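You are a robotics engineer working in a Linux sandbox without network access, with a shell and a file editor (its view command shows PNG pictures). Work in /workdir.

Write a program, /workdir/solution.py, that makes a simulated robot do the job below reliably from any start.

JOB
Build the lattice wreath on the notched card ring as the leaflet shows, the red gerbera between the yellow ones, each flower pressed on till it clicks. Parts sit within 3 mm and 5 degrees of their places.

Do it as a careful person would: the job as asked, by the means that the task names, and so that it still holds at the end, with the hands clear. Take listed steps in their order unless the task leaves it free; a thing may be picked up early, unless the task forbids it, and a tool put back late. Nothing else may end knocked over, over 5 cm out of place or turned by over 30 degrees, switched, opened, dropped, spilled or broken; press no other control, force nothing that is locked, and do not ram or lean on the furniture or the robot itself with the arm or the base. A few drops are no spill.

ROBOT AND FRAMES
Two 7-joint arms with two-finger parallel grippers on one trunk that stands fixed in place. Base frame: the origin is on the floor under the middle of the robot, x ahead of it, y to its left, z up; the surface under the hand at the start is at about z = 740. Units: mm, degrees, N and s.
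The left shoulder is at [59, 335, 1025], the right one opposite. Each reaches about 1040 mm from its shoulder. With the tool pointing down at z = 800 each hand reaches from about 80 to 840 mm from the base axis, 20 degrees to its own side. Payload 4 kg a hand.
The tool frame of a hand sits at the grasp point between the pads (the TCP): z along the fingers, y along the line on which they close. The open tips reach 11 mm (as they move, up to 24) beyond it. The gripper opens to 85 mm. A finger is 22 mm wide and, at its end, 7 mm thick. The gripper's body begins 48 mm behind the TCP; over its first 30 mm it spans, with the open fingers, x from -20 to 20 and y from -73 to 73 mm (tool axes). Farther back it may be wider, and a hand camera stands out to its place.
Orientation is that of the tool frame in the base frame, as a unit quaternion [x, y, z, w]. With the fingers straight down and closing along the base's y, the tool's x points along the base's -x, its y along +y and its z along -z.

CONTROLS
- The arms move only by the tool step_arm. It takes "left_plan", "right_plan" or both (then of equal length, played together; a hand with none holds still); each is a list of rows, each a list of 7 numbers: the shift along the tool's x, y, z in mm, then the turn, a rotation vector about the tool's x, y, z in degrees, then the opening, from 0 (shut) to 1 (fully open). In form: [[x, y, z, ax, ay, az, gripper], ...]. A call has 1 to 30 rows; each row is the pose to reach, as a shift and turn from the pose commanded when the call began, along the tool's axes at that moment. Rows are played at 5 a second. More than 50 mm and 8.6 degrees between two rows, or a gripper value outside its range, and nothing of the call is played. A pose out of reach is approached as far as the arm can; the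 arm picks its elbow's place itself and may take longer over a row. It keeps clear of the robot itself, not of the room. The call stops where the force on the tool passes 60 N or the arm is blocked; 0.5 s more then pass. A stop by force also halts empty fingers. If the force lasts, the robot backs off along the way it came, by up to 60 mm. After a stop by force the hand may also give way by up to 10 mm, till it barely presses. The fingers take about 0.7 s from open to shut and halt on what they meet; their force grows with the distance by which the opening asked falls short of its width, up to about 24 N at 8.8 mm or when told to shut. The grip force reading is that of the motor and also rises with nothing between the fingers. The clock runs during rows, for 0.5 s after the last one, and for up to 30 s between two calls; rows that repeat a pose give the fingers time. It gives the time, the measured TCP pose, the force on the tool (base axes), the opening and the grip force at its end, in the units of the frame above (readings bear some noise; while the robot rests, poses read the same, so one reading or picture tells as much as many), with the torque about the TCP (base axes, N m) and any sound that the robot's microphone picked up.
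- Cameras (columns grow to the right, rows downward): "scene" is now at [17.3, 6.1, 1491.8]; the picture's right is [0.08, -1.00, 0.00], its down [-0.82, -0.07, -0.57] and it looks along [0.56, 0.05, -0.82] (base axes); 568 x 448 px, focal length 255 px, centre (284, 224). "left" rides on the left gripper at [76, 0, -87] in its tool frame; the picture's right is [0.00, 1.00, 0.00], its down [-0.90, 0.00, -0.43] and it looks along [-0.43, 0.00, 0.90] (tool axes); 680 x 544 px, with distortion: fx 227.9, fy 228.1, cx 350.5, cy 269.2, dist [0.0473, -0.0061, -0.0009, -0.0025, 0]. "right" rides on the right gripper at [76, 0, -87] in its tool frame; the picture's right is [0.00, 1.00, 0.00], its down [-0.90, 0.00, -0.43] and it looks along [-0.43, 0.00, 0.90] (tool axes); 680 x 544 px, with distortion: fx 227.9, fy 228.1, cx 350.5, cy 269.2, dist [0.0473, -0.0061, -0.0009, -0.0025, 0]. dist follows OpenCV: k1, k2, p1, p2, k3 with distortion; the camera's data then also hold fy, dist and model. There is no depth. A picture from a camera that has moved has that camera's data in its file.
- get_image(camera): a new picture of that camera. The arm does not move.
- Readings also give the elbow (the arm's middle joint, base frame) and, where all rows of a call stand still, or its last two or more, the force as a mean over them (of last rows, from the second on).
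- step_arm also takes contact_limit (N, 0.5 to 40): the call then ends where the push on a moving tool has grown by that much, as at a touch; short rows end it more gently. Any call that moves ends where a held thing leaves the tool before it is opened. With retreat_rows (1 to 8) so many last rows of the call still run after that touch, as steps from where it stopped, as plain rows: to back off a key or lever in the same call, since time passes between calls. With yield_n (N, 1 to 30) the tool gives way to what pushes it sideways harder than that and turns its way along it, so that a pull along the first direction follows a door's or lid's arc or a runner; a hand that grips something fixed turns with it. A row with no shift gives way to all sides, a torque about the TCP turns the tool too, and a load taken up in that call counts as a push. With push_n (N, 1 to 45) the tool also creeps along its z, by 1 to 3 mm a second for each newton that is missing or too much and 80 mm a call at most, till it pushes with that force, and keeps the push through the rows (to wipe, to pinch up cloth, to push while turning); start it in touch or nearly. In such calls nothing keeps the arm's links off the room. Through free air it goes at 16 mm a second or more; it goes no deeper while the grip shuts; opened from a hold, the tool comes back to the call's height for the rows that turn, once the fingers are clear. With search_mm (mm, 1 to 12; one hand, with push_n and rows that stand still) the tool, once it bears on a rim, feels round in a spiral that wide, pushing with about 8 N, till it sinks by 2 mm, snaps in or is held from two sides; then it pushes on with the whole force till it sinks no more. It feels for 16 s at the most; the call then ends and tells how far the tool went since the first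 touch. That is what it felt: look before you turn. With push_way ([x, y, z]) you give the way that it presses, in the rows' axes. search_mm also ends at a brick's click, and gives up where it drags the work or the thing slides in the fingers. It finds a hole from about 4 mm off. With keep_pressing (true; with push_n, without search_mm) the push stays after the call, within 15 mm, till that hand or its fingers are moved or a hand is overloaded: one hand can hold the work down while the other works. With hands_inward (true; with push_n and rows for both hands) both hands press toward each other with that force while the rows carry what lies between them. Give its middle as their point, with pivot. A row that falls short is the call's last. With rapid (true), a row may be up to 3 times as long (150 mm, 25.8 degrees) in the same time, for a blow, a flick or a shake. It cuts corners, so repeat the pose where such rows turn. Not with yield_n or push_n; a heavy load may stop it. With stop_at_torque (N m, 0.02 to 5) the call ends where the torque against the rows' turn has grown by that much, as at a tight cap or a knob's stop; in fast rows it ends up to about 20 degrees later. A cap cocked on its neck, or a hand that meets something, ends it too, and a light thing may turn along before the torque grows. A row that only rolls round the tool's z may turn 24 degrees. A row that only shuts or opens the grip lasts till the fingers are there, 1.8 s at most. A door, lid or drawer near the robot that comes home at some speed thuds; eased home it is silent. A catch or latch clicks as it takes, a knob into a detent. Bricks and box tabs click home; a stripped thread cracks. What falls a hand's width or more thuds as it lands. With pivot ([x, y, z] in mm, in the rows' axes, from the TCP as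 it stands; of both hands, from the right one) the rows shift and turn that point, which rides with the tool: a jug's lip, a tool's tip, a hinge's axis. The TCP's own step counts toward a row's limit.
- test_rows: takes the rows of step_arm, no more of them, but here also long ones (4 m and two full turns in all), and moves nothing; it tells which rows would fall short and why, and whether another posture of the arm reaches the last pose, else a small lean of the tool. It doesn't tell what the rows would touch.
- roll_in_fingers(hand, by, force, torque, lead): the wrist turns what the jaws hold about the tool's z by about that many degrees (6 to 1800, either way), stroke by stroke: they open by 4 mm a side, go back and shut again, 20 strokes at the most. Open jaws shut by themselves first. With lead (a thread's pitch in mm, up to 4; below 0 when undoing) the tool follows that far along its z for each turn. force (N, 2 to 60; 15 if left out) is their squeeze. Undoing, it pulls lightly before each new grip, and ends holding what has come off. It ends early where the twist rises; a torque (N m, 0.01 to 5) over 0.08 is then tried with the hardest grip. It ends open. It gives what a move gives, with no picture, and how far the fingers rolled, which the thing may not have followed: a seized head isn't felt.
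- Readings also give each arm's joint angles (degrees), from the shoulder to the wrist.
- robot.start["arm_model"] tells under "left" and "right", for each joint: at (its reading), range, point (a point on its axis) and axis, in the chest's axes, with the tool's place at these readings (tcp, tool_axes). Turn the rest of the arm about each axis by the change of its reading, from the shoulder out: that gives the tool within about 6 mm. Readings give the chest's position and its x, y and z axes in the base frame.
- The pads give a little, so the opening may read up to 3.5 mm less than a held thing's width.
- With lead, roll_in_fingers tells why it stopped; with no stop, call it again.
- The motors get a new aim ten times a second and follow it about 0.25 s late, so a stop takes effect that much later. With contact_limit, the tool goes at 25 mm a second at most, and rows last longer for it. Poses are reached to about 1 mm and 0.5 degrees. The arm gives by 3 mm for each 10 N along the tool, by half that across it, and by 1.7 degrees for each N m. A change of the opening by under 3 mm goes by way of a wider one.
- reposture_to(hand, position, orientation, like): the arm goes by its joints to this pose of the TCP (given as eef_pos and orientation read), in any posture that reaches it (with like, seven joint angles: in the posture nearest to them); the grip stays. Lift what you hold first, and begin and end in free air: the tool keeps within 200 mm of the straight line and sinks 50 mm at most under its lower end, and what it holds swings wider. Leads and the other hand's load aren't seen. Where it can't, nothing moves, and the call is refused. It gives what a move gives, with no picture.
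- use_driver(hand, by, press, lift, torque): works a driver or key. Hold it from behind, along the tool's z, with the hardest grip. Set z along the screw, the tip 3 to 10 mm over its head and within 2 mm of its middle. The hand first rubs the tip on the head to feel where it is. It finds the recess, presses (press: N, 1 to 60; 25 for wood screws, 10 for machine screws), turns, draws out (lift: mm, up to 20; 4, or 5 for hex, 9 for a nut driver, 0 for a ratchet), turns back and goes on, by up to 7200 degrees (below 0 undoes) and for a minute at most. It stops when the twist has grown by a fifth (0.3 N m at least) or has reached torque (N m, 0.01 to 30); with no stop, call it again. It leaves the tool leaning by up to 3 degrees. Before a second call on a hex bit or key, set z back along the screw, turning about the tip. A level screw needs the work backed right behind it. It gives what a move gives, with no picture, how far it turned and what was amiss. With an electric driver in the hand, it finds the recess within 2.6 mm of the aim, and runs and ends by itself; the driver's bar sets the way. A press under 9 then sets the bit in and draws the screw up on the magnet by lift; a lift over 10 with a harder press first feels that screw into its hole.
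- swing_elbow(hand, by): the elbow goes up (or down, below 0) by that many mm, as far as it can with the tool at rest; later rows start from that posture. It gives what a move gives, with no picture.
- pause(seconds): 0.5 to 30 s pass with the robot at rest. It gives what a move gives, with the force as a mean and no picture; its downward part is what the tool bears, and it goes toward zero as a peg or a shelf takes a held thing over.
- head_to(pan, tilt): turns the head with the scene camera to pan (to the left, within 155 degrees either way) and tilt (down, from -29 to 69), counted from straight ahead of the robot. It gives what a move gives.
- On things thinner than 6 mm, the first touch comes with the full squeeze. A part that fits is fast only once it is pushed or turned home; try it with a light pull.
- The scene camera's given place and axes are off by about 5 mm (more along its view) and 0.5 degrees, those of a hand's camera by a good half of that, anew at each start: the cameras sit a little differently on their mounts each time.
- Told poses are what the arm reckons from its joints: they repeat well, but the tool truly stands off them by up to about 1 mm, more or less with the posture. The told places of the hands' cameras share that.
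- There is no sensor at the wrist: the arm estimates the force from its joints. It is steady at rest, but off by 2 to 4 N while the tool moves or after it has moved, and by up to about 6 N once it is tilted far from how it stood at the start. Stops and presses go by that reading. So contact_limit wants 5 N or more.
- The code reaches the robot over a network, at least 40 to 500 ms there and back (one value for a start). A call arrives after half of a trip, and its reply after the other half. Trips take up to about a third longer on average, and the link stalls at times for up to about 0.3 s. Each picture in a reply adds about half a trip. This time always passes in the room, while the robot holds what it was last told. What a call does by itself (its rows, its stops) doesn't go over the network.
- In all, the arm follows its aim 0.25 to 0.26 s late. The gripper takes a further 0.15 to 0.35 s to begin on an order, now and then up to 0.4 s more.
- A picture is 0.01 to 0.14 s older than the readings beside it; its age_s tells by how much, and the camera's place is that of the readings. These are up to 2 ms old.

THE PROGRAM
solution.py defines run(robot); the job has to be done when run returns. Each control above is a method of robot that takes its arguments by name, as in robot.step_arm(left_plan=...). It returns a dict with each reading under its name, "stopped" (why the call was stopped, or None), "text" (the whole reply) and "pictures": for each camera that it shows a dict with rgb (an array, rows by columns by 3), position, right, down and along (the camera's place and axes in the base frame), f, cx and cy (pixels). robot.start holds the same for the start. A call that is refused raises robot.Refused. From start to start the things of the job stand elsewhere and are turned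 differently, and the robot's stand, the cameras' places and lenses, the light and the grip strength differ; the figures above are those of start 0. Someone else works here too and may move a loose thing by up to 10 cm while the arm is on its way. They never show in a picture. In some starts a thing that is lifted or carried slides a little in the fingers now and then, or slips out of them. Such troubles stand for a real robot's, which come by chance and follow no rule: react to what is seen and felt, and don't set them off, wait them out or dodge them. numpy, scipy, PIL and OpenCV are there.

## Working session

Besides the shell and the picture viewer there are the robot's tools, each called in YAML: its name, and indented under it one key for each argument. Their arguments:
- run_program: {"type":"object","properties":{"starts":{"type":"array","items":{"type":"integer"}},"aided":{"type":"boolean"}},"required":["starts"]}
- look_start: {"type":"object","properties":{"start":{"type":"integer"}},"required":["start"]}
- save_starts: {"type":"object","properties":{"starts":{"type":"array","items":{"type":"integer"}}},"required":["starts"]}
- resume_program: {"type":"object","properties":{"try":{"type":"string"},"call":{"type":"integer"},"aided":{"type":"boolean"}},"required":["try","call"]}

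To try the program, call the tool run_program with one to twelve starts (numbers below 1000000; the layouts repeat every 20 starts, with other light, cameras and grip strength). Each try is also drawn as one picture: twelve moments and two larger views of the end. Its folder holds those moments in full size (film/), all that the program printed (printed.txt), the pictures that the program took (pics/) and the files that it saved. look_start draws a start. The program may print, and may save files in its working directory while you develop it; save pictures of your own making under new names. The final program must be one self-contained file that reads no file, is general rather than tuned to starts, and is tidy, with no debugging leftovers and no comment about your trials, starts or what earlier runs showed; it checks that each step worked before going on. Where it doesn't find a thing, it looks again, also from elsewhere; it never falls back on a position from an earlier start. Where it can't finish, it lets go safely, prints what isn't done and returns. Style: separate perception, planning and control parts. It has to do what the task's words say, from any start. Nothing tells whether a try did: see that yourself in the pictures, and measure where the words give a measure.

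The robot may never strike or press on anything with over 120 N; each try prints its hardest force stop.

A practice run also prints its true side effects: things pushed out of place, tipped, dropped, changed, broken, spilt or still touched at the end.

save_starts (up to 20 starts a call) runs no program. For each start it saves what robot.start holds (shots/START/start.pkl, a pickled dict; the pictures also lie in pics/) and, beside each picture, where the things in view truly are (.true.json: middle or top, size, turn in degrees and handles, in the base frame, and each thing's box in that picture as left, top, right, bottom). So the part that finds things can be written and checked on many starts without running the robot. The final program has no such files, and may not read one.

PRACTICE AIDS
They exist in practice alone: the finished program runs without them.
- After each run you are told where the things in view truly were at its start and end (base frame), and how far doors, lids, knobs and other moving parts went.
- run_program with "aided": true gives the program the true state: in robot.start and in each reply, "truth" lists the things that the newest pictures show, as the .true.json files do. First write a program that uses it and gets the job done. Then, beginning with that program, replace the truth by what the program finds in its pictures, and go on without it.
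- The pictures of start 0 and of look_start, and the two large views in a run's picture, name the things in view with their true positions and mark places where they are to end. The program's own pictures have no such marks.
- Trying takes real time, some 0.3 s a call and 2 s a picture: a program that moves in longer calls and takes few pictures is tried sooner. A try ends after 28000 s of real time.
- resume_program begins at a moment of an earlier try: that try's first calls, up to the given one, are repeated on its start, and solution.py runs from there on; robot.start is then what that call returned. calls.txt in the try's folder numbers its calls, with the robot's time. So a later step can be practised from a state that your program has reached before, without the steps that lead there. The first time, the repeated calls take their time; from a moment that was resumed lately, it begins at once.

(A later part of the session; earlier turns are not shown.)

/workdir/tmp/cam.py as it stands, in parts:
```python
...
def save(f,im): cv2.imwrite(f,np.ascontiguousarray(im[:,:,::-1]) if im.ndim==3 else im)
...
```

```bash
cd /workdir; wc -l src/*.py; cat src/d_parts.py
```

```text
   251 src/a_model.py
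   240 src/b_view.py
   320 src/c_ring.py
   575 src/d_parts.py
   115 src/dev.py
   467 src/e_plan.py
    34 src/explib.py
   265 src/f_control.py
   550 src/g_job.py
  2817 total
# ======================================================================================
# Perception: sticks
# ======================================================================================

def ridge_lines(view):
    """Rough straight runs of stick-wide, straw-coloured ridge, as pairs of end points."""
    grid = view.footprint(10, 0.8)
    straw = blur(view.sample(grid.points, view.straw), 1.8)
    xx, yy, xy = (cv2.Sobel(straw, -1, *order) / 4 for order in ((0, 2), (2, 0), (1, 1)))
    spread = np.hypot((xx - yy) / 2, xy)
    strength = spread - (xx + yy) / 2 - np.abs(spread + (xx + yy) / 2)
    slope = np.hypot(*np.gradient(straw))
    crest = (strength > 0.012) & (slope < 0.9 * strength) & (straw > 0.15)
    points = grid.points[crest]
    directions = np.degrees(np.arctan2(2 * xy, xx - yy))[crest] / 2
    angles = (directions.round().astype(int)[:, None] + np.arange(-6, 7)) % 180
    offsets = ((points - grid.frame.origin)[:, None] * heading(angles + 90.0)).sum(axis=2)
    votes = angles * 1000 + (offsets / 3 + 500).astype(int)
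    unused, lines = np.ones(len(points), bool), []
    while unused.any() and len(lines) < 30:
        counts = np.bincount(votes[unused].ravel())
        if counts.max() < 45:
            break
        voters = members = unused & (votes == counts.argmax()).any(axis=1)
        for _ in range(3):
            middle = points[members].mean(axis=0)
            along = np.linalg.svd(points[members] - middle, full_matrices=False)[2][0]
            members = voters | (unused & (np.abs((points - middle) @ np.cross(UP, along)) < 3)
                                & (np.abs(wrap(directions - angle_of(along), 180)) < 15))
        unused = unused & ~members
        stations = np.sort((points[members] - middle) @ along)
        runs = np.split(stations, np.flatnonzero(np.diff(stations) > 6) + 1)
        stations = np.concatenate([run for run in runs if np.ptp(run) > 10] or [stations[:1]])
        for run in np.split(stations, np.flatnonzero(np.diff(stations) > 100) + 1):
            if np.ptp(run) > 70:
                lines.append((middle + along * run[0], middle + along * run[-1]))
    return lines


@dataclass
class Trace:
    """A stick as one view shows it; its height is only assumed."""
    ends: np.ndarray
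    whole: bool                     # neither end is out of sight
    yellowness: float               # over one for a stick, about a half for the rack


def end_overhang(view, end, along):
    """By how much a stick's round end seems to stand out when it is seen at a slant."""
    ray = unit(end - view.camera.origin)
    return 0.93 * STICK_RADIUS * abs(ray @ along) / np.linalg.norm(np.cross(ray, along))


def apparent_widths(view, middles, across):
    """How wide a stick looks at these points; a bar of the rack behind it adds to that."""
    straw = view.sample(middles[:, None] + across * np.arange(-8, 8.1, 0.5)[:, None], view.straw)
    peaks = np.maximum(straw.max(axis=1, keepdims=True), 0.1)
    return 0.5 * ramp(straw / peaks, 0.3, 0.6).sum(axis=1)


def trace_stick(view, a, b, reach=4.0):
    """Follows the stick that lies about from a to b, to its ends."""
    middle, along, half = (a + b) / 2, unit(b - a), np.linalg.norm(b - a) / 2
    stations = np.arange(-half - 30, half + 30, 2.5)
    for span in (reach, 2.5):
        points = middle + np.outer(stations, along)
        middles, found, _ = stick_middles(view, points, along, span)
        if found.sum() < 12:
            return None
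        across = unit(np.cross(along, middle - view.camera.origin))
        widths = apparent_widths(view, middles, across)
        found &= widths < np.sort(widths[found])[11] + 1.2
        (slope, shift), on_line = robust_line(stations[found], (middles - points)[found] @ across)
        middle, along = middle + across * shift, unit(along + across * slope)
    strip = Grid(Frame(middle, np.column_stack([along, across, UP])), half + 170, 7.5, 2)
    straw, *others = view.sample(strip.points, view.straw, view.warm, view.rich, view.leafy,
                                 view.clear)
    core, warm, rich, leafy, clear = (values[:, np.abs(strip.y) <= 2].mean(axis=1)
                                      for values in (straw, *others))
    contrast = core - straw[:, np.abs(strip.y) >= 6].min(axis=1)
    sure = np.searchsorted(strip.x, stations[found][on_line])
    solid = core > np.median(core[sure] - 0.5 * contrast[sure])
    hidden = ndimage.binary_dilation((clear < 0.99) | (leafy > 0.3), iterations=8)
    runs, _ = ndimage.label(solid | hidden | (warm > np.median(warm[sure])))
    run = np.flatnonzero(solid & (contrast > 0.4 * np.median(contrast[sure]))
                         & (runs == np.bincount(runs[sure]).argmax()))
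    if len(run) < 80:
        return None
    ends = [end + way * along * end_overhang(view, end, along)
            for end, way in zip(middle + np.outer(strip.x[run[[0, -1]]], along), (1, -1))]
    whole = all(clear[max(0, i - 6):i + 7].min() > 0.99 for i in run[[0, -1]])
    return Trace(np.array(ends), whole, float(rich[run].mean() / max(warm[run].mean(), 0.01)))


def find_sticks(view):
    sticks = []
    for a, b in ridge_lines(view):
        trace = trace_stick(view, a, b)
        if not trace:
            continue
        stick = stick_between(*(seen_at(view, end, 10) for end in trace.ends), trace.whole)
        if stick.kind == "stick" and trace.yellowness < 0.8:
            continue
        stick.doubtful = trace.yellowness < 1.0
        around = view.sample(Grid(stick.frame, stick.length / 2, 25, 0.5).points, view.bare)
        if stick.length > 120 and around.mean() > 0.15 and not any(map(stick.is_at, sticks)):
            sticks.append(stick)
    return sticks


def measure_stick(above, aside, guess):
    """A stick's pose, from a view from over it and one from the side."""
    trace = trace_stick(above, *guess.ends, reach=11)
    if not trace:
        return None
    best_score, best = 0.0, None
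    shares = np.linspace(0, 1, 80)[:, None]
    heights = np.arange(2.0, 40, 1.5)
    low, high = (np.array([seen_at(above, end, h) for h in heights]) for end in trace.ends)
    across = unit(np.cross(UP, high[0] - low[0])) * 6
    for start in low:
        lines = start + shares * (high - start)[:, None]
        on, left, right = (aside.sample(lines + k * across, aside.straw) for k in (0, 1, -1))
        scores = (np.maximum(on - np.maximum(left, right), 0) ** 2).mean(axis=1)
        if scores.max() > best_score:
            best_score, best = scores.max(), (start, high[scores.argmax()])
    second = best and trace_stick(aside, *best, reach=3)
    if not second:
        return None
    normal = np.cross(*(second.ends - aside.camera.origin))
    rays = trace.ends - above.camera.origin
    depths = (aside.camera.origin - above.camera.origin) @ normal / (rays @ normal)
    stick = stick_between(*(above.camera.origin + rays * depths[:, None]), trace.whole)
    return stick if stick.length > 120 and stick.ends[:, 2].min() > TABLE - 3 else None


def covered_points(view, stick):
    """The points of a stick at which something lies on it."""
    strip = Grid(stick.frame, stick.length / 2 + 8, 1.5, 1)
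    straw, leafy, clear = (values.mean(axis=1) for values in
                           view.sample(strip.points, view.straw, view.leafy, view.clear))
    inside = np.abs(strip.x) < stick.length / 2 - 3
    missing = (straw < 0.4 * np.median(straw)) & (clear > 0.99)
    cut_short = stick.length < STICK_LENGTH.get(stick.kind, np.inf) - 4
    return strip.points[missing & (inside | (cut_short & (leafy > 0.5))), 1]


def held_stick_end(view, stick):
    """How far from the stick's assumed middle its end under the camera is, or None.

    The end has to show against the table.
    """
    along = stick.frame.axes[:, 0]
    across = unit(np.cross(along, stick.place - view.camera.origin))
    strip = Grid(Frame(stick.place + along * 110, np.column_stack([along, across, UP])), 60, 7, 4)
    straw, clear = view.sample(strip.points, view.straw, view.clear)
    profile = (straw[:, np.abs(strip.y) <= 2].mean(axis=1)
               - straw[:, np.abs(strip.y) >= 5.5].mean(axis=1))
    seen = clear.min(axis=1) > 0.99
    level = min(np.percentile(profile * seen, 85), 0.6)
    end = np.cumsum(seen * ((profile > 0.45 * level) - 0.45)).argmax()
    if level < 0.15 or not 20 < end < len(profile) - 20 or not seen[end + 8]:
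        return None
    window = profile[end - 16:end + 17]
    index, _ = row_peaks((window[:-5] - window[5:])[None])
    reach = 110 + strip.x[end] + (index[0] - 13.5) / strip.scale
    return float(reach - end_overhang(view, stick.place + along * reach, along))


# ======================================================================================
# Perception: ferns
# ======================================================================================

def fern_outline_distance(x, y):
    """About how far outside a fern's outline a point of its own plane lies."""
    half_width = np.interp(x, LEAF_STATIONS, LEAF_HALF_WIDTHS)
    beyond = np.maximum(np.maximum(LEAF_STATIONS[0] - x, x - LEAF_STATIONS[-1]), 0)
    return np.minimum(np.abs(y) - half_width + beyond, np.hypot(x, y) - COLLAR_RADIUS - 1)


def find_ferns(view):
    grid = view.footprint(5, 0.4)
    leafy, warm, rich, bare, clear = view.sample(
        grid.points, blur(view.leafy, 1), view.warm, view.rich, view.bare, view.clear)
    collar_green = correlate(leafy * np.clip(rich - 1.2 * warm, 0, 1), band(0, 8, grid.scale))
    x, y = np.mgrid[-44:45, -44:45] / grid.scale
    distance = [fern_outline_distance(x * c + y * s, y * c - x * s)
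                for c, s, _ in heading(np.arange(0, 360, 6.0))]
    scores = np.array([correlate(leafy, (d < 0) / (d < 0).sum()
                                 - (np.abs(d - 5) < 4) / (np.abs(d - 5) < 4).sum())
                       for d in distance])
    on_table = correlate(bare, band(0, 45, grid.scale)) > 0.2 * clear
    score = (scores.max(axis=0) + 0.6 * collar_green) * (scores.max(axis=0) > 0.25) * on_table
    ferns = []
    for i, j in grid.peaks(score, 0.62, 8):
        fern = Part("fern", Frame.level(at_height(grid.points[i, j], 0),
                                        6.0 * scores[:, i, j].argmax()))
        tip_in_sight = view.sample(fern.frame([[[105, 0, 5]]]), view.clear).all()
        if (tip_in_sight or score[i, j] > 0.95) and not any(
                fern.is_at(other) or segment_distance(fern.place, *other.ends) < 15
                for other in ferns):
            ferns.append(fern)
    return ferns


def rim_strength(image, radius, scale):
    """How much the image rises outward across each quarter of a circle round each cell."""
    kernel = band(radius, radius + 1.5, scale) - band(radius - 1.5, radius, scale, radius + 1.5)
    half = len(kernel) // 2
    x, y = np.mgrid[-half:half + 1, -half:half + 1]
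    shares = [np.maximum(way, 0) ** 2 / np.maximum(x * x + y * y, 1) for way in (x, y, -x, -y)]
    return np.array([correlate(image, 4 * kernel * share) for share in shares])


def find_collar(view, top, reach):
    """The middle of a collar's top face, near this frame and in its plane, and a score."""
    grid = Grid(top, reach[0] + 11, reach[1] + 11, 3)
    warm, rich, green, clear = view.sample(grid.points, view.warm, view.rich,
                                           view.relative[..., 1].copy(), view.clear)
    collar_green = np.clip(rich - 1.5 * warm, 0, 1) * ramp(warm, 0.05, -0.02)
    face = correlate(collar_green, band(0, COLLAR_RADIUS, 3))
    rim = rim_strength(collar_green, COLLAR_RADIUS, 3).mean(axis=0)
    hole = np.maximum(*(rim_strength(image, HOLE_RADIUS, 3) for image in (green, collar_green)))
    hole = np.clip(hole, 0, 1).prod(axis=0) ** 0.25
    return grid.peak(np.sqrt(np.maximum(face + rim, 0) * hole) * clear * grid.within(reach))


def fit_leaf(views, fern, free_pitch):
    """Turns a fern about its collar till its leaf matches the views; (frame, score)."""
    x, y = np.meshgrid(np.arange(14.0, 108), np.arange(-26.0, 27), indexing="ij")
    distance = fern_outline_distance(x, y)
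    inside, outside = (distance < 0) & (distance > -7), (distance > 0) & (distance < 7)
    weights = inside / inside.sum() - outside / outside.sum()
    points = np.stack([x, y, np.full_like(x, LEAF_HEIGHT - COLLAR_HEIGHT)], axis=-1)
    top = Frame(fern(UP * COLLAR_HEIGHT), fern.axes)

    def posed(angles):
        return top @ Frame(np.zeros(3), turn(UP * angles[0]) @ turn([0, angles[1], 0]))

    def score(angles):
        return np.mean([(view.sample(posed(angles)(points), view.leafy) * weights).sum()
                        for view in views])

    pitches = np.arange(-24, 25, 6.0) if free_pitch else [0.0]
    yaw, pitch = max(((a, b) for a in np.arange(-24, 25, 3.0) for b in pitches), key=score)
    if free_pitch:
        yaw, pitch = max(((yaw + a, pitch + b) for a in (-2, -1, 0, 1, 2)
                          for b in np.arange(-4.5, 5, 1.5)), key=score)
    best = max(((yaw + a, pitch) for a in np.arange(-2, 2.1, 0.25)), key=score)
    return posed(best) @ Frame.level(-UP * COLLAR_HEIGHT, 0), float(score(best))


def leaf_height(views, fern, station):
    """At which height over a fern's frame the two views agree on this part of its leaf."""
    def slopes(view, points):
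        green, rich, warm = view.sample(points, view.relative[..., 1].copy(), view.rich, view.warm)
        images = blur(np.dstack([green, 3 * rich, 3 * warm]), 0.7)
        return unit(np.ravel(np.gradient(images, axis=(0, 1)) * on_leaf[..., None]))

    def agreement(height):
        first, second = (slopes(view, patch.points + fern.axes[:, 2] * height) for view in views)
        return first @ second

    patch = Grid(fern @ Frame.level([station, 0, 0], 0), 8, 16, 2)
    on_leaf = fern_outline_distance(*np.meshgrid(patch.x + station, patch.y, indexing="ij")) < 2
    return max(np.arange(0, COLLAR_HEIGHT + 2, 0.25), key=agreement)


def fern_by_collar(above, aside, guess):
    """The frame of a fern whose collar shows its hole in both views, and a score.

    The score counts twice for a fern that turns out to lie flat on the table, either way up.
    """
    views = [above, aside]
    first, first_score = find_collar(above, Frame.level(guess(UP * COLLAR_HEIGHT), 0), (14, 14))
    ahead = seen_at(above, first, max(22, first[2] - TABLE))
    second, second_score = find_collar(aside, Frame.level(ahead, 0), (20, 20))
    top, miss = triangulate(views, [first, second])
    if first_score < 0.15 or second_score < 0.12 or miss > 1.5 or top[2] < TABLE + 4:
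        return guess, 0.0
    frame, score = fit_leaf(views, Frame.level(top - UP * COLLAR_HEIGHT, guess.yaw), True)
    under = resting_point(above, top, COLLAR_HEIGHT) - UP * COLLAR_HEIGHT
    if under[2] > TABLE + 1 or frame.tilt > 5:
        return frame, score
    frame = Frame.level(under, frame.yaw)
    base, tip = (leaf_height(views, frame, station) for station in (19, 82))
    if base + 2 * (base - tip) > 9.5:       # the leaf slopes down from the top of the collar
        frame = frame @ Frame(UP * COLLAR_HEIGHT, turn([180, 0, 0]))
    return frame, 2 * score


class Silhouette:
    """Rates how much of a view's leaf green a fern would cover, however it lies."""
    STATIONS = np.linspace(LEAF_STATIONS[0], LEAF_STATIONS[-1], 32)
    HALF = np.c_[STATIONS, np.interp(STATIONS, LEAF_STATIONS, LEAF_HALF_WIDTHS), 0 * STATIONS + 2]
    POINTS = np.vstack([UP * COLLAR_HEIGHT / 2, HALF, HALF[::-1] * [1, -1, 1]])

    def __init__(self, view, near, others):
        self.view = view
        self.weights = (view.leafy - 0.35) * view.clear
        for other in others:
            hull = cv2.convexHull(view.project(other.outline).round().astype(np.int32))
            cv2.fillConvexPoly(self.weights, hull, 0)
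        self.sums = np.cumsum(self.weights, axis=1) - self.weights / 2
        self.scale = view.focal[0] / ((near - view.camera.origin) @ view.camera.axes[:, 2])
        self.spots = correlate(self.weights, band(0, 7, self.scale)) * np.pi * 7 ** 2

    def middle(self, near):
        """The middle of the green round this point."""
        grid = Grid(Frame.level(near, 0), 90, 90, 0.5)
        green = np.maximum(self.view.sample(grid.points, self.weights) - 0.15, 0) + 1e-9
        for _ in range(4):
            weights = green * np.exp(-(level_distance(grid.points, near) / 55) ** 4)
            near = np.tensordot(weights, grid.points) / weights.sum()
        return near

    def cover(self, frame):
        """The weights' integral over the fern, in square mm, by Green's theorem."""
        pixels = self.view.project(frame(self.POINTS))[None]
        x, y = pixels[0, 1:].T
        steps = (np.roll(y, -1) - np.roll(y, 1)) / 2
        leaf = View.read(self.sums, pixels)[0, 1:] @ steps * np.sign(x @ steps)
        return leaf / self.scale ** 2 + View.read(self.spots, pixels[:, :1])[0, 0]


def fern_by_outline(views, guess, others):
    """The rough frame of a fern that may lie at any slant, and how much green it covers."""
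    near = at_height(guess(LEAF_MIDDLE), 18)
    silhouettes = [Silhouette(view, near, others) for view in views]
    middle, _ = triangulate(views, [silhouette.middle(near) for silhouette in silhouettes])
    middle[2] = np.clip(middle[2], TABLE + 2, TABLE + 50)

    def posed(x):
        axes = Rotation.from_euler("ZYX", x[3:] * [2, 2, 4], degrees=True).as_matrix()
        return Frame(x[:3] - axes @ LEAF_MIDDLE, axes)

    def cost(x):
        unlikely = max(0, TABLE - x[2], x[2] - TABLE - 55, posed(x).tilt - 88)
        return 100 * unlikely - np.mean([silhouette.cover(posed(x)) for silhouette in silhouettes])

    starts = [np.r_[middle, (guess.yaw + way) / 2, 0, roll / 4]
              for way in (0, 180) for roll in (-60, 0, 60)]
    best = descend(cost, [descend(cost, starts, 6.0, 0.3).x], 3.0, 0.1)
    return posed(best.x), -best.fun


def measure_fern(above, aside, guess, built, free_pegs):
    """A fern's pose, from a view from over it and one from the side.

    One that fell may be on a free peg, upside down, or so askew that its pose is doubtful.
    """
    views, good = [above, aside], 0.57
    frame, score = fern_by_collar(above, aside, guess.frame)
    if score < good:
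        rough, cover = fern_by_outline(views, guess.frame, [p for p in built if p.kind == "fern"])
        middle = rough(LEAF_MIDDLE)
        fits = [fern_by_collar(*views, rough.turned_about(middle, UP * way)) for way in (0, 180)]
        fits += [fit_leaf(views, Frame.level(peg, angle_of(middle - peg)), True)
                 for peg in free_pegs if level_distance(peg, middle) < 75]
        frame, score = max(fits, key=lambda fit: fit[1])
        if score < good and cover > 500:
            if rough.axes[2, 0] < -0.17:    # a collar that doesn't show is at the lower end
                rough = rough.turned_about(middle, rough.axes[:, 2] * 180)
            return Part("fern", rough, doubtful=True)
    return Part("fern", frame) if score > 0.25 else None


# ======================================================================================
# Perception: flowers
# ======================================================================================

def petal_map(view, colour):
    """Near one on petals of this colour."""
    if colour == "red":
        return ramp(view.warm - np.maximum(view.rich, 0), 0.45, 0.7)
    if colour == "white":
        return (ramp(view.warm - view.rich, 0.11, 0.19) * ramp(view.rich, 0.03, -0.03)
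                * ramp(view.warm, 0.34, 0.27))
    green, blue = view.smooth[..., 1], view.smooth[..., 2]
    washed_out = ramp(green, 240, 250) * ramp(green - blue, 35, 55)
    return (np.maximum(ramp(view.rich - 0.8 * view.warm, 0.06, 0.2), washed_out)
            * ramp(view.greener, 12, 4))


def find_flowers(view):
    grid = view.footprint(PETAL_HEIGHT, 0.6)
    bare, heart = view.sample(grid.points, view.bare, ramp(view.rich - 0.8 * view.warm, 0.06, 0.2))
    flowers = []
    for colour, radius in FLOWER_RADIUS.items():
        petals = view.sample(grid.points, petal_map(view, colour))
        around = band(radius + 3, radius + 12, grid.scale)
        score = correlate(petals, band(10, radius - 3, grid.scale)) - correlate(petals, around)
        score *= correlate(bare, around) > 0.15
        if colour != "red":
            score *= correlate(heart, band(0, 8 if colour == "white" else 20, grid.scale)) > 0.3
        flowers += [Part(colour, Frame.level(at_height(grid.points[cell], 0), 0),
                         doubtful=score[cell] < 0.53) for cell in grid.peaks(score, 0.3, 30)]
    return flowers


def flower_middle(view, colour, petals_frame, reach):
    """The middle of a flower's ring of petals, near this frame and in its plane."""
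    radius = FLOWER_RADIUS[colour]
    grid = Grid(petals_frame, reach[0] + radius + 6, reach[1] + radius + 6, 2)
    petals, clear = view.sample(grid.points, petal_map(view, colour), view.clear)
    rim = band(radius - 8, radius - 2, 2, radius + 4) - band(radius - 2, radius + 4, 2)
    return grid.peak(correlate(petals * clear, rim) * grid.within(reach))


def petals_middle(views, colour, petals_frame, reach):
    """The point in space at which the views show the middle of the petals."""
    points = [flower_middle(view, colour, petals_frame, (reach, reach))[0] for view in views]
    return triangulate(views, points)[0]


def fit_petals(views, guess):
    """The frame of a flower's petals, level unless they are clearly tipped, and a score."""
    maps = [blur(petal_map(view, guess.kind) * view.clear, 1.0) for view in views]
    radii = FLOWER_RADIUS[guess.kind] + np.array([-10, -7, -4.5, -2.5, 0.5, 2.5, 5, 8])
    circles = heading(np.arange(0, 360, 5.0)) * radii[:, None, None]

    def posed(x):
        return Frame(x[:3], turn([*2 * x[3:], 0]))

    def mismatch(x):
        samples = np.array([view.sample(posed(x)(circles), m) for view, m in zip(views, maps)])
        return samples[:, 4:].mean() - samples[:, :4].mean()

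    starts = [petals_middle(views, guess.kind, Frame.level(at_height(guess.place, height), 0), 25)
              for height in (15, 35, 60)]
    level = descend(lambda x: mismatch(np.r_[x, 0, 0]), starts, 5.0, 0.1)
    starts = [np.r_[level.x, 18 * way[:2]] for way in heading(np.arange(0, 360, 90.0))]
    tipped = descend(mismatch, starts, 5.0, 0.1)
    if posed(tipped.x).tilt > 12 and tipped.fun < level.fun - 0.04:
        return posed(tipped.x), -tipped.fun
    return Frame.level(level.x, 0), -level.fun


def hub_shows(view, petals_frame):
    """Whether the green hub, not the heart, is on the side of the petals that z points to."""
    patches = (Grid(petals_frame @ Frame.level(UP * height, 0), 6, 6, 2) for height in (0, 13))
    return min(view.sample(patch.points, view.leafy).mean() for patch in patches) > 0.25


def measure_flower(above, aside, guess):
    """A flower's pose, from a view from over it and one from the side. It may be tipped."""
    petals, score = fit_petals([above, aside], guess)
    petals.origin = petals_middle([above, aside], guess.kind, petals, 6)
    if score < 0.45 or not -4 < petals.origin[2] - TABLE < 85:
        return None
    if hub_shows(above, petals):
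        petals = petals @ Frame(-UP * 5, turn([180, 0, 0]))
    elif petals.tilt == 0:
        petals.origin = resting_point(above, petals.origin, PETAL_HEIGHT)
    return Part(guess.kind, petals @ Frame.level(-UP * PETAL_HEIGHT, 0))


def measure_held(view, part, height_known):
    """The frame of the fern or flower between this camera's fingers, or None."""
    height = COLLAR_HEIGHT if part.kind == "fern" else PETAL_HEIGHT
    top = Frame(part.frame(UP * height), part.frame.axes)
    middle, score = (find_collar(view, top, (10, 1)) if part.kind == "fern"
                     else flower_middle(view, part.kind, top, (12, 1)))
    if not height_known:
        ray = unit(middle - view.camera.origin)
        middle = middle + ray * ((top.origin - middle) @ ray)
    frame = part.frame.moved(middle - top.origin)
    if part.kind == "fern" and frame.axes[:, 0] @ view.tool.axes[:, 0] > 0:
        turned, match = fit_leaf([view], frame, False)
        frame = turned if match > 0.15 else frame
    return frame if score > (0.1 if part.kind == "fern" else 0.25) else None


# ======================================================================================
# Perception: the plait
# ======================================================================================

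def eyelet_score(view, grid):
    """High at the middle of a smooth washer with a sharp hole and a sharp rim."""
    colours = view.sample(grid.points, view.relative)
    slopes = [np.gradient(blur(image, 0.5 * grid.scale), 1 / grid.scale)
              for image in (colours[..., 1], 2 * (colours[..., 1] - colours[..., 2]))]
    xx, yy, xy = (sum(s[a] * s[b] for s in slopes) for a, b in ((0, 0), (1, 1), (0, 1)))
    damping = xx + yy + 0.06 ** 2
    rims = band(2.8, 4.2, grid.scale, 9) + band(7.3, 8.7, grid.scale, 9)
    half = len(rims) // 2
    x, y = np.mgrid[-half:half + 1, -half:half + 1]
    twice = 2 * np.arctan2(y, x)
    roundness = (correlate((xx - yy) / damping, rims * np.cos(twice))
                 + correlate(2 * xy / damping, rims * np.sin(twice))) / 2
    return roundness * (view.sample(grid.points, view.clear) > 0.99)


def find_eyelets(view, plait, reach, least=0.42):
    """The eyelets that show near where they should be, as (place in the plait, point)."""
    found = []
    for local in PEGS + UP * EYELET_HEIGHT:
        grid = Grid(Frame(plait(local), plait.axes), reach + 11, reach + 11, 2)
        point, score = grid.peak(eyelet_score(view, grid) * grid.within((reach, reach)))
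        if score > least:
            found.append((local, point))
    return found


def spot_plait(view):
    """About where the plait is, or None."""
    grid = view.footprint(PLAIT_HEIGHT, 0.25)
    woven = view.sample(grid.points, view.woven)
    on_rim, around = (correlate(woven, band(inner, inner + 28, grid.scale))
                      for inner in (RING_INNER, RING_OUTER + 15))
    middle, score = grid.peak(on_rim - around)
    return Frame.level(at_height(middle, 0), 0) if score > 0.35 else None


def fit_woven_rim(views, guess):
    """The place and tilt of the plait's rim, which may lie on other things."""
    radii = PEG_CIRCLE + np.array([-13, -8, 8, 13, -25, -20, 20, 25.0])
    circles = heading(np.arange(0, 360, 2.0)) * radii[:, None, None] + UP * PLAIT_HEIGHT / 2

    def posed(x):
        return guess.moved(x[:3], [x[3] / 2, x[4] / 2, 0])

    def mismatch(x):
        samples = (view.sample(posed(x)(circles), view.woven, view.clear) for view in views)
        return sum(((woven[4:] - woven[:4]) * clear.min(axis=0)).mean() for woven, clear in samples)

    return posed(descend(mismatch, np.outer((0, 25, 50), np.eye(5)[2]), 15.0, 0.3).x)


def turn_to_eyelets(views, rim):
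    """The rim's frame, turned till the pattern of the eyelets matches."""
    grid = Grid(rim @ Frame.level(UP * EYELET_HEIGHT, 0), 155, 155, 1.5)
    score = sum(ndimage.maximum_filter(eyelet_score(view, grid), 13) for view in views) / len(views)
    yaws = np.arange(0, 360, 1.0)
    cells = (heading(yaws[:, None] + PEG_ANGLES) * PEG_CIRCLE - grid.x[0]) * grid.scale
    cells = cells.round().astype(int)
    support = np.maximum(score[cells[..., 0], cells[..., 1]] - 0.3, 0).sum(axis=1)
    support = ndimage.uniform_filter1d(support, 3, mode="wrap")
    return rim @ Frame.level([0, 0, 0], yaws[support.argmax()])


def measure_plait(views, guess):
    """The plait's frame, from two views, or None."""
    plait = turn_to_eyelets(views, fit_woven_rim(views, guess))
    sightings = [(local, view.camera.origin, point)
                 for view in views for local, point in find_eyelets(view, plait, 6, least=0.33)]
    while len(sightings) >= 4:
        fitted, misses = fit_plait(sightings, plait, plait.origin, [0.05] * 3 + [0.2, 0.2, 0.01])
        if misses.max() < 1.5:
            lies_flat = fitted(PEGS)[:, 2].max() < TABLE + 4
            return Frame.level(at_height(fitted.origin, 0), fitted.yaw) if lies_flat else fitted
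        del sightings[misses.argmax()]
    return None


def fit_plait(sightings, plait, pivot, stiffness):
    """Moves the plait's frame till its eyelets lie on the sight lines.

    A sighting is (place in the plait, the camera's place, a point on the sight line).
    The stiffness holds back each of three shifts and three turns about the pivot.
    Gives the frame and the misses.
    """
    local, eyes, points = (np.array(column) for column in zip(*sightings))
    rays = unit(points - eyes)

    def posed(x):
        return plait.turned_about(pivot, x[3:]).moved(x[:3])

    def misses(x):
        return np.cross(posed(x)(local) - eyes, rays)

    x = least_squares(lambda x: np.r_[misses(x).ravel(), x * stiffness], np.zeros(6)).x
    return posed(x), np.linalg.norm(misses(x), axis=1)
```

```bash
cd /workdir; cat src/g_job.py
```

```text
# ======================================================================================
# The job
# ======================================================================================

TRIES = 12
MISREADINGS = (ValueError, IndexError, cv2.error)       # what an odd picture may raise
FINDERS = {"stick": find_sticks, "fern": find_ferns, "flower": find_flowers}


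class Job:
    def __init__(self, robot):
        self.robot = robot
        self.arms = {hand: Arm(robot, hand) for hand in SIDE}
        self.ring = self.leaflet = None
        self.filled = []            # the slots that have their stick
        self.plait_on = False
        self.ferns, self.flowers = [], []       # the pegs that have theirs
        self.loose = []             # parts that were seen lying about
        self.tried = []             # those that the present step has gone for
        self.astray = None          # about where a part was lost sight of
        self.failed = []            # tool poses at which the present step got no hold

    # ----- the steps, in the leaflet's order -------------------------------------------

    def build(self):
        self.ready_hands()
        self.attempt("the first look", self.look_round)
        for hand in SIDE:
            self.attempt(f"the set-up of the {hand} hand", self.set_up, hand)
        for slot in SLOTS:
            self.attempt(f"a {slot.kind} stick", self.lay_stick, slot)
        self.attempt("the plait", self.lay_plait)
        for _ in FERN_TURNS:
            self.attempt("a fern", self.add_fern)
        for peg, colour in FLOWER_COLOURS.items():
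            self.attempt(f"a {colour} flower", self.add_flower, peg)
        for peg in FERN_TURNS:
            self.attempt("the last look at a fern", self.straighten_fern, peg)

    def attempt(self, what, step, *arguments):
        self.tried, self.failed, self.astray = [], [], None
        ring_lost = False
        for _ in range(TRIES):
            try:
                if ring_lost:
                    self.find_ring_again()
                    ring_lost = False
                return step(*arguments)
            except (Setback, self.robot.Refused, *MISREADINGS) as trouble:
                print(f"Trouble with {what}: {trouble}")
                ring_lost = ring_lost or isinstance(trouble, RingLost)
                if isinstance(trouble, Dropped):
                    self.astray = trouble.place
                self.ready_hands()
        raise Unfinished(f"{what} failed {TRIES} times")

    @property
    def built(self):
        """The sticks, ferns and flowers that are in their places."""
        return ([Part(slot.kind, self.ring @ slot.frame, STICK_LENGTH[slot.kind])
                 for slot in self.filled]
                + [Part("fern", self.ring @ fern_seat(peg)) for peg in self.ferns]
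                + [Part(FLOWER_COLOURS[peg], self.ring @ flower_seat(peg)) for peg in self.flowers])

    @property
    def obstacles(self):
        wreath = [self.ring(ring_tops(self.plait_on))] + [part.outline for part in self.built]
        return Obstacles(self.leaflet, np.vstack(wreath), self.failed)

    def left_to_do(self):
        counts = {"sticks": len(SLOTS) - len(self.filled), "plait": 1 - self.plait_on,
                  "ferns": len(FERN_TURNS) - len(self.ferns),
                  "flowers": len(FLOWER_COLOURS) - len(self.flowers)}
        missing = ", ".join(f"{name} ({count})" for name, count in counts.items() if count)
        return missing or "the last check that each fern points its way"

    # ----- hands -----------------------------------------------------------------------

    def rest(self, hand):
        arm, pose = self.arms[hand], rest_pose(hand)
        if np.linalg.norm(arm.aim.origin - pose.origin) > 20:
            arm.travel(pose)

    def use(self, hand):
        """This hand's arm, with the other one out of the way."""
        for other in SIDE:
            if other != hand:
                self.rest(other)
        return self.arms[hand]

    def ready_hands(self):
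        """Gets both hands empty, and both arms into a posture in which they can work."""
        for arm in self.arms.values():
            for step in (arm.put_back, arm.restore_posture, arm.put_back):
                try:
                    step()
                except (Setback, self.robot.Refused) as trouble:
                    print(f"Trouble getting the {arm.hand} hand ready: {trouble}")
                    self.astray = arm.aim.origin

    def withdraw(self):
        self.ready_hands()
        for hand in SIDE:
            try:
                self.rest(hand)
            except (Setback, self.robot.Refused) as trouble:
                print(f"Trouble taking the {hand} hand away: {trouble}")

    # ----- finding things --------------------------------------------------------------

    def overviews(self, near):
        """Views from high over the table, beginning at the given place."""
        places = [p for p in SURVEY_PLACES if level_distance(p, near[:2]) > 60]
        places.sort(key=lambda place: level_distance(place, near[:2]))
        for place in [near] + places:
            arm = self.use(nearer_hand(place))
            arm.travel(survey_pose(arm.hand, place), FULL_OPENING)
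            view = arm.look()
            if self.plait_on and level_distance(view.camera.origin, self.ring.origin) < 230:
                self.update_ring(view)
            if self.ring:
                self.remember(self.loose_parts_in(view))
            yield view

    def loose_parts_in(self, view):
        """The parts in view, but for those in the wreath and those printed on the leaflet."""
        obstacles = self.obstacles
        return [part for finder in FINDERS.values() for part in finder(view)
                if not self.is_built_in(part, view)
                and obstacles.leaflet_distance(part.middle) > (5 if part.doubtful else -20)]

    def head_views(self):
        for hand in SIDE:
            self.rest(hand)
        for pan in (10, -20):
            self.robot.head_to(pan=pan, tilt=55)
            picture = self.robot.get_image(camera="scene")["pictures"]["scene"]
            yield View(picture, colour_cast(picture))

    @staticmethod
    def search(spotter, views):
        """Goes from view to view till the spotter finds its thing."""
        found = next(filter(None, map(spotter, views)), None)
        if not found:
            raise Setback("it is nowhere to be seen")
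        return found

    def remember(self, parts):
        """Notes the parts, but keeps an earlier sighting that told more."""
        def certainty(part):
            return (not part.doubtful) + (part.kind != "stick")

        for part in parts:
            twins = [other for other in self.loose if part.is_at(other)]
            if all(certainty(part) >= certainty(other) for other in twins):
                self.loose = [other for other in self.loose if other not in twins] + [part]

    def is_built_in(self, part, view):
        """Whether a part that seems to lie on the table is one of the wreath's."""
        def as_seen(built):
            shown = built.frame(UP * (PETAL_HEIGHT if built.family == "flower" else 0))
            lowered = seen_at(view, shown, shown[2] - built.place[2] + part.place[2] - TABLE)
            return Part(built.kind, built.frame.moved(lowered - shown), built.length)

        return any(part.is_at(as_seen(built)) for built in self.built)

    def candidates(self, kind):
        """The loose parts of a kind; looks for them if none is known or one went astray."""
        def known(*kinds):
            return [part for part in self.loose if part.kind in kinds
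                    and sum(map(part.is_at, self.tried)) < (2 if part.doubtful else 6)]

        def sure(parts):
            return [part for part in parts if not part.doubtful]

        if self.astray is None and sure(known(kind)):
            return sure(known(kind))
        usual = {"stick": 0, "fern": 2, "flower": 3}[family_of(kind)]
        near = np.array(SURVEY_PLACES[usual] if self.astray is None else self.astray[:2])
        before, astray, self.astray = list(self.loose), self.astray is not None, None
        for _ in self.overviews(near):
            parts = known(kind, family_of(kind))
            strays = [part for part in parts if astray and not any(map(part.is_at, before))
                      and level_distance(part.middle[:2], near) < 110]
            if strays or sure(parts):
                return sure(strays) or strays or sure(parts)
        if not parts:
            self.tried = []
            raise Setback("none is to be seen")
        return parts

    def choose(self, kind, seats):
        """The arm and the part for which the job is easiest; one on the wreath goes first."""
        def cost(choice):
            hand, part = choice
            from_ring = level_distance(part.place, self.ring.origin)
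            return (plan_grasp(hand, part, seats, obstacles).cost + 40 * (part.kind != kind)
                    + 0.1 * level_distance(part.place, shoulder(hand))
                    + 0.3 * from_ring - 400 * (from_ring < RING_OUTER + 15)
                    + 25 * sum(map(part.is_at, self.tried)))

        parts, obstacles = self.candidates(kind), self.obstacles
        hand, part = min(product(SIDE, parts), key=cost)
        return self.use(hand), part

    def inspect(self, arm, guess, seats):
        """Measures a part from close by. Gives it and the two views."""
        yaw = plan_grasp(arm.hand, guess, seats, self.obstacles).hold.yaw
        side, over = inspection_poses(arm.hand, guess, yaw, self.obstacles,
                                      other_side=sum(map(guess.is_at, self.tried)) % 2)
        self.loose = [part for part in self.loose if not part.is_at(guess)]
        self.tried.append(guess)
        self.astray = guess.place
        arm.travel(side, FULL_OPENING if guess.family == "stick" else 60.0)
        aside = arm.look()
        arm.move(over)
        above = arm.look()
        if self.plait_on and level_distance(guess.place, self.ring.origin) < RING_OUTER + 30:
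            self.update_ring(above)
        part = self.measure(above, aside, guess)
        if not part or self.is_built_in(part, above):
            raise Setback("it isn't where it was seen")
        return part, above, aside

    def measure(self, above, aside, guess):
        if guess.family == "stick":
            return measure_stick(above, aside, guess)
        if guess.family == "flower":
            return measure_flower(above, aside, guess)
        free_pegs = np.delete(PEGS, self.ferns, axis=0) + UP * (RING_HEIGHT + PLAIT_HEIGHT)
        return measure_fern(above, aside, guess, self.built, self.ring(free_pegs))

    def grip(self, arm, part, grasp):
        """Grips a part. A grasp that fails is noted, so that another one is tried next."""
        self.failed.append(grasp.pose)
        arm.grip(part, grasp)
        self.failed.pop()

    def watch_ring(self, arm, locate=locate_ring):
        """Takes a picture, and the ring's place from it."""
        view = arm.look()
        if not self.update_ring(view, locate):
            raise RingLost("the ring isn't where it was")
        return view

    def update_ring(self, view, locate=locate_ring):
        fit = locate(view, self.ring, self.filled)
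        if fit:
            self.ring = Frame.level(at_height(fit[0](UP * 15), 0), fit[0].yaw)
        return bool(fit)

    def find_ring_again(self):
        if not any(map(self.update_ring, self.overviews(self.ring.origin))):
            raise RingLost("the ring is nowhere to be seen")
        self.loose = []

    def on_ring(self, seats):
        return [self.ring @ seat for seat in seats]

    # ----- step 1: the ring ------------------------------------------------------------

    def look_round(self):
        """Finds the leaflet, which stands tall enough to be in the hands' way."""
        self.leaflet = next(filter(None, map(spot_leaflet, self.head_views())), None)

    def set_up(self, hand):
        """Finds the ring, feels the table in it, and learns how the hand's camera sits."""
        wide_views = chain(self.head_views(), self.overviews(SURVEY_PLACES[2]))
        guess, self.ring = self.ring or self.search(spot_ring, wide_views), None
        arm = self.use(hand)
        arm.travel(calibration_poses(hand, guess.origin)[0], FULL_OPENING)
        fit = sight_ring(arm.look(), guess)
        if not fit:
            raise Setback("the ring doesn't show from close by")
        arm.touch_table(fit[0].origin)
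        views = []
        for pose in calibration_poses(hand, fit[0].origin):
            arm.travel(pose, FULL_OPENING, height=85)
            views.append(arm.look())
        result = calibrate_mount(views, guess)
        if not result:
            raise Setback("the views of the ring don't agree")
        arm.mount, self.ring = result[0], turn_to_pegs(views, result[1])

    # ----- steps 2 and 3: the lattice --------------------------------------------------

    def fetch_stick(self, kind, seats):
        """Picks up a stick of this kind, first taking off any fern that lies on it."""
        kinds_left = {slot.kind for slot in SLOTS if slot not in self.filled}
        for _ in range(TRIES):
            arm, guess = self.choose(kind, seats)
            stick, above, aside = self.inspect(arm, guess, seats)
            fell_on_ring = segment_distance(self.ring.origin, *stick.ends) < RING_OUTER
            if fell_on_ring or (stick.kind == "stick" and kinds_left == {kind}):
                stick.kind = kind
            covered = covered_points(above, stick)
            ferns = [fern for view in (above, aside) if len(covered) > 2
                     for fern in find_ferns(view)
                     if segment_distance(covered, *fern.ends).min() < 22]
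            if stick.kind == kind and not ferns:
                self.grip(arm, stick, plan_grasp(arm.hand, stick, seats, self.obstacles, above))
                arm.lift()
                return arm
            self.remember([stick])
            if ferns:
                self.set_aside(ferns[0])
            self.astray = None
        raise Setback("none lies free")

    def measure_held_stick(self, arm, seat):
        """Holds the stick back over its seat, so that its end shows against the table."""
        half = STICK_LENGTH[arm.held.kind] / 2
        waiting = arm.carrying_to((self.ring @ seat).moved(UP * 62))
        eye, end = waiting(CAMERA_PLACE), (waiting @ arm.held.frame)([half, 0, 0])
        behind = eye + (end - eye) * (eye[2] - TABLE - LAYER_HEIGHT[0]) / (eye[2] - end[2])
        along = (self.ring @ seat).axes[:, 0]
        arm.travel(waiting.moved(along * (1.5 * NOTCH_PITCH - (behind - self.ring.origin) @ along)),
                   height=90)
        view = self.watch_ring(arm)
        reach = held_stick_end(view, Part(arm.held.kind, view.tool @ arm.held.frame))
        if reach is None:
            raise Setback("its end doesn't show")
        arm.held.frame = arm.held.frame @ Frame.level([reach - half, 0, 0], 0)

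    def lay_stick(self, slot):
        seats = spun(slot.frame, (0, 180))
        arm = self.fetch_stick(slot.kind, self.on_ring(seats))
        seat = seats[arm.easiest_seat(self.on_ring(seats))]
        for _ in range(3):
            self.measure_held_stick(arm, seat)
            seated = arm.carrying_to(self.ring @ seat)
            arm.move(seated.moved(UP * 58), seated.moved(UP * 22), step=30.0)
            if arm.feel(seated.moved(UP * 1.2)) < 4:
                break
        else:
            raise Setback("it doesn't go into its notches")
        self.astray = self.ring.origin
        arm.release()
        sides = [(self.ring @ seat)([15, way * 115, 0]) for way in (-1, 1)]
        eye = min(sides, key=lambda p: level_distance(p, self.ring.origin)
                  + 0.1 * level_distance(p, shoulder(arm.hand)))
        arm.travel(look_pose(arm.hand, eye, 110, arm.yaw), 0.0, height=90)
        if not stick_is_seated(self.watch_ring(arm), self.ring, slot):
            raise Setback("it doesn't lie in its notches")
        self.filled.append(slot)

    # ----- step 4: the plait -----------------------------------------------------------

    def inspect_plait(self, guess):
        """Measures the plait from two places. Gives the arm, the frame and the last view."""
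        # The two pegs that stand apart, between which the plait is best held, are on the left.
        arm = self.use(nearer_hand(guess.origin + [0, 250, 0]))
        views = []
        for shift in (65, -65):
            arm.travel(survey_pose(arm.hand, guess.origin + [shift, 0, 0]), FULL_OPENING)
            views.append(arm.look())
        plait = measure_plait(views, spot_plait(views[-1]) or guess)
        if not plait:
            raise Setback("its eyelets don't show")
        return arm, plait, views[-1]

    def eyelet_sightings(self, arm, plait):
        """The eyelets in a new picture, in the axes of the ring as that picture shows it.

        The hand that holds the plait sees too little of the lattice to tell its cells apart.
        """
        view = self.watch_ring(arm, fit_ring if arm.held else locate_ring)
        to_ring = self.ring.inverse()
        return [(local, to_ring(view.camera.origin), to_ring(point))
                for local, point in find_eyelets(view, plait, 12)], view

    def lower_plait(self, arm):
        """Lines the held plait up over the pegs, as both hands see it, and lays it down."""
        observer = next(other for other in self.arms.values() if other is not arm)

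        def tool_at(height):
            return arm.carrying_to(self.ring.moved(UP * height))

        observer.travel(observer_pose(observer.hand, self.ring, tool_at(0)), FULL_OPENING)
        self.watch_ring(observer)
        arm.travel(tool_at(PEG_HEIGHT + 16), height=100)
        for _ in range(6):
            far, _ = self.eyelet_sightings(observer, arm.aim @ arm.held.frame)
            near, view = self.eyelet_sightings(arm, arm.aim @ arm.held.frame)
            if len(far) < 2:
                raise Setback("its eyelets don't show over the ring")
            tool = self.ring.inverse() @ view.tool
            plait, misses = fit_plait(far + near, tool @ arm.held.frame, tool([0, 0, 18]),
                                      [0.1, 0.1, 0.5, 0.3, 0.3, 0.05])
            if misses.max() > 4:
                raise Setback("the views of its eyelets don't agree")
            arm.held.frame = tool.inverse() @ plait
            if level_distance(plait(PEGS), PEGS).max() < 1.2 and plait.tilt < 1.0:
                break
            arm.move(tool_at(PEG_HEIGHT + 12), tool_at(PEG_HEIGHT + 7), step=5.0)
        if arm.feel(tool_at(RING_HEIGHT + 1.5)) > 4:
            raise Setback("it doesn't go onto the pegs")
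        arm.release()

    def lay_plait(self):
        near = SURVEY_PLACES[3] if self.astray is None else self.astray
        guess = self.search(spot_plait, self.overviews(near))
        for _ in range(3):
            self.astray = guess.origin
            arm, plait, view = self.inspect_plait(guess)
            if level_distance(plait.origin, self.ring.origin) < 20:
                self.update_ring(view)
            if np.linalg.norm(plait(PEGS) - self.ring(PEGS + UP * RING_HEIGHT), axis=1).max() < 6:
                self.plait_on = True
                return
            self.grip(arm, Part("plait", plait),
                      plan_plait_grasp(arm.hand, plait, self.ring, self.obstacles, view))
            arm.lift()
            self.lower_plait(arm)
            guess = self.ring
        raise Setback("it doesn't lie on the ring")

    # ----- steps 5 and 6: ferns and flowers --------------------------------------------

    def fetch_for_peg(self, kind, seats):
        """Picks up a fern or flower. Gives the arm and the index of the seat for it.

        One that lies awkwardly is first stood on a bare spot of the table.
        """
        seats = self.on_ring(seats)
        for _ in range(4):
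            arm, guess = self.choose(kind, seats)
            part, above, _ = self.inspect(arm, guess, seats)
            grasp = plan_grasp(arm.hand, part, seats, self.obstacles, above)
            if grasp.hold.makeshift or self.lies_awkwardly(part):
                self.set_aside(part)
                continue
            self.grip(arm, part, grasp)
            self.locate_held(arm, arm.look(), height_known=True)
            arm.lift()
            return arm, arm.easiest_seat(seats)
        raise Setback("none lies so that it can be taken")

    def on_lattice(self, part):
        return level_distance(part.ends, self.ring.origin).min() < RING_INNER

    def lies_awkwardly(self, part):
        """Only on the table does a fern show which way up it is."""
        off_table = part.kind == "fern" and part.middle[2] > TABLE + 1
        return (part.doubtful or self.on_lattice(part) or part.frame.tilt > 15
                or (off_table and len(self.tried) < TRIES))

    @staticmethod
    def locate_held(arm, view, height_known):
        centred = Frame(arm.held.place * [1, 0, 1], arm.held.frame.axes)
        frame = measure_held(view, Part(arm.held.kind, view.tool @ centred), height_known)
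        if not frame:
            raise Setback("it doesn't show between the fingers")
        arm.held.frame = view.tool.inverse() @ frame

    def push_onto_peg(self, arm, seat, depth, force):
        """Lowers the held fern or flower over its peg, to this depth under its seat."""
        def tool_at(lift, aside=0.0):
            pose = arm.carrying_to(self.ring @ seat.moved(UP * lift))
            return pose.moved(pose.axes[:, 0] * aside)

        to_top = PEG_HEIGHT - seat.origin[2]
        arm.travel(tool_at(to_top + 18))
        height_felt = False
        for aside in (0.0, 0.0, 2.5, -2.5):
            self.locate_held(arm, self.watch_ring(arm), height_felt)
            arm.move(tool_at(to_top + 13, aside), tool_at(to_top + 7, aside), step=7.0)
            short = arm.feel(tool_at(-depth, aside), force) - depth
            if arm.clicked or short < 4:
                return
            if abs(short - to_top) < 7:     # it stands on the peg, which tells how low it hangs
                arm.held.frame = arm.held.frame @ Frame.level(UP * (to_top - short), 0)
                height_felt = True
            arm.move(arm.aim.moved(UP * (to_top + 15 - min(short, to_top))), step=8.0)
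        raise Setback("it doesn't go onto its peg")

    def set_aside(self, guess):
        """Moves a fern or flower to a bare spot on the table."""
        hand = min(SIDE, key=lambda hand: plan_grasp(hand, guess, [], self.obstacles).cost)
        spots = (free_place(view, hand, guess.place, self.ring)
                 for view in self.overviews(guess.place))
        spot = next((spot for spot in spots if spot is not None), None)
        if spot is None:
            raise Setback("there is no room to put it down")
        arm = self.use(hand)
        part, above, _ = self.inspect(arm, guess, [])
        self.grip(arm, part, plan_grasp(hand, part, [], self.obstacles, above))
        if part.kind == "fern" and self.on_lattice(part):
            arm.draw_out()
        arm.lift()
        pose = setting_down_pose(hand, arm.held, arm.grasp.hold, spot, self.obstacles)
        placed = Part(part.kind, pose @ arm.held.frame)
        arm.put_down(pose, WIDE_OPENING)
        if placed.frame.tilt < 1:
            self.remember([placed])
        self.astray = None if placed.frame.tilt < 1 else spot

    def add_fern(self):
        pegs = [peg for peg in FERN_TURNS if peg not in self.ferns]
        arm, choice = self.fetch_for_peg("fern", map(fern_seat, pegs))
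        self.push_onto_peg(arm, fern_seat(pegs[choice]), -1.0, Arm.TOUCH_FORCE)
        self.astray = arm.aim.origin
        arm.release()
        self.straighten_fern(pegs[choice], arm.hand)
        self.ferns.append(pegs[choice])

    def straighten_fern(self, peg, hand=None):
        """Checks that the leaf points its way. If not, the fingers nudge it onto the plait."""
        arm = self.use(hand or nearer_hand(self.ring(PEGS[peg])))
        for tolerance in (1.7, 2.1, 2.5):
            fern = self.sight_seated_fern(arm, peg)
            seat = self.ring @ fern_seat(peg)
            if abs(wrap(fern.yaw - seat.yaw)) < tolerance:
                return
            arm.nudge_between(leaf_straddle(arm.hand, seat, arm.aim), LEAF_WIDTH)
        raise Setback("it doesn't point its way")

    def sight_seated_fern(self, arm, peg):
        """The frame of the fern on this peg, seen from above it or else from over the lattice."""
        for inward in (0, 45):
            over = self.ring(fern_seat(peg)([45, 0, 0]) - unit(PEGS[peg]) * inward)
            arm.travel(look_pose(arm.hand, over - heading(arm.yaw) * 15, 110, arm.yaw),
                       FULL_OPENING)
            view = self.watch_ring(arm)
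            frame, match = fit_leaf([view], self.ring @ fern_seat(peg), False)
            if match > 0.4:
                return frame
        raise Setback("it doesn't show on its peg")

    def add_flower(self, peg):
        seats = spun(flower_seat(peg), range(-60, 61, 15))
        arm, choice = self.fetch_for_peg(FLOWER_COLOURS[peg], seats)
        self.push_onto_peg(arm, seats[choice], 6.0, 12.0)
        if not arm.clicked:
            arm.feel(arm.aim.moved(-UP * 8), 15.0)
        if not arm.clicked:
            raise Setback("it didn't click")
        self.flowers.append(peg)
        arm.release()


def run(robot):
    job = Job(robot)
    try:
        job.build()
        print("The wreath is built.")
    except Exception as reason:
        print(f"Stopped: {reason}. Not done: {job.left_to_do()}.")
    finally:
        job.withdraw()
```

```bash
cd /workdir; sed -n 112,166p runs/036_start2024/calls.txt | cut -c1-200
```

```text
112 227.8 s get_image
113 230.0 s step_arm
114 231.8 s step_arm
115 233.9 s step_arm
116 234.6 s get_image
117 238.9 s step_arm
118 241.3 s step_arm
119 242.8 s step_arm
120 244.3 s step_arm
121 248.0 s step_arm
122 248.4 s get_image
123 253.5 s step_arm
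124 253.9 s get_image
125 255.9 s step_arm
126 256.5 s get_image
127 258.9 s step_arm
128 261.5 s step_arm
129 263.0 s step_arm
130 264.8 s step_arm
131 268.5 s step_arm
132 268.9 s get_image
133 273.3 s step_arm
134 275.6 s step_arm
135 277.1 s step_arm
136 278.6 s step_arm
137 282.4 s step_arm
138 282.8 s get_image
139 287.8 s step_arm
140 288.2 s get_image
141 290.3 s step_arm
142 290.8 s get_image
143 293.2 s step_arm
144 295.8 s step_arm
145 297.4 s step_arm
146 299.1 s step_arm
147 303.1 s step_arm
148 303.6 s get_image
149 305.8 s step_arm
150 307.5 s step_arm
151 309.6 s step_arm
152 310.0 s get_image
153 314.5 s step_arm
154 316.9 s step_arm
155 318.4 s step_arm
156 319.9 s step_arm
157 323.7 s step_arm
158 324.2 s get_image
159 329.0 s step_arm
160 329.4 s get_image
161 331.4 s step_arm
162 331.8 s get_image
163 334.3 s step_arm
164 336.9 s step_arm
165 338.4 s step_arm
166 340.2 s step_arm
```

```bash
cd /workdir; python3 -c "
from PIL import Image, ImageDraw
ns=['128','130','132','140','144','151','153','156','162','169','172','174','181','185','192','194']
W=Image.new('RGB',(4*510,4*408))
for i,n in enumerate(ns):
    im=Image.open(f'runs/036_start2024/pics/{n}_right.png').convert('RGB').resize((510,408))
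    ImageDraw.Draw(im).text((5,5),n,fill=(255,0,0))
    W.paste(im,((i%4)*510,(i//4)*408))
W.save('tmp/o.png')
"; ls runs/036_start2024/pics | grep png | tr '\n' ' '
```

```text
000_left.png 000_right.png 000_scene.png 007_scene.png 009_scene.png 011_left.png 016_left.png 019_left.png 022_left.png 024_left.png 027_left.png 031_right.png 036_right.png 039_right.png 042_right.png 044_right.png 048_right.png 051_right.png 055_left.png 057_left.png 065_left.png 073_left.png 075_left.png 078_left.png 085_left.png 092_left.png 095_left.png 097_left.png 105_left.png 112_left.png 115_right.png 117_right.png 124_right.png 128_right.png 130_right.png 132_right.png 140_right.png 144_right.png 151_right.png 153_right.png 156_right.png 162_right.png 169_right.png 172_right.png 174_right.png 181_right.png 185_right.png 192_right.png 194_right.png 196_right.png 203_right.png 207_right.png 214_right.png 216_right.png 218_right.png 225_right.png 232_right.png 234_right.png 236_right.png 242_right.png 247_right.png 253_right.png 256_right.png 258_right.png 264_right.png 271_right.png 273_right.png 275_right.png 282_right.png 286_right.png 292_right.png 294_right.png 297_right.png 303_right.png 307_right.png 314_right.png 316_right.png 318_right.png 324_right.png 329_right.png 335_right.png 337_right.png 339_right.png 346_right.png 350_right.png 
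```

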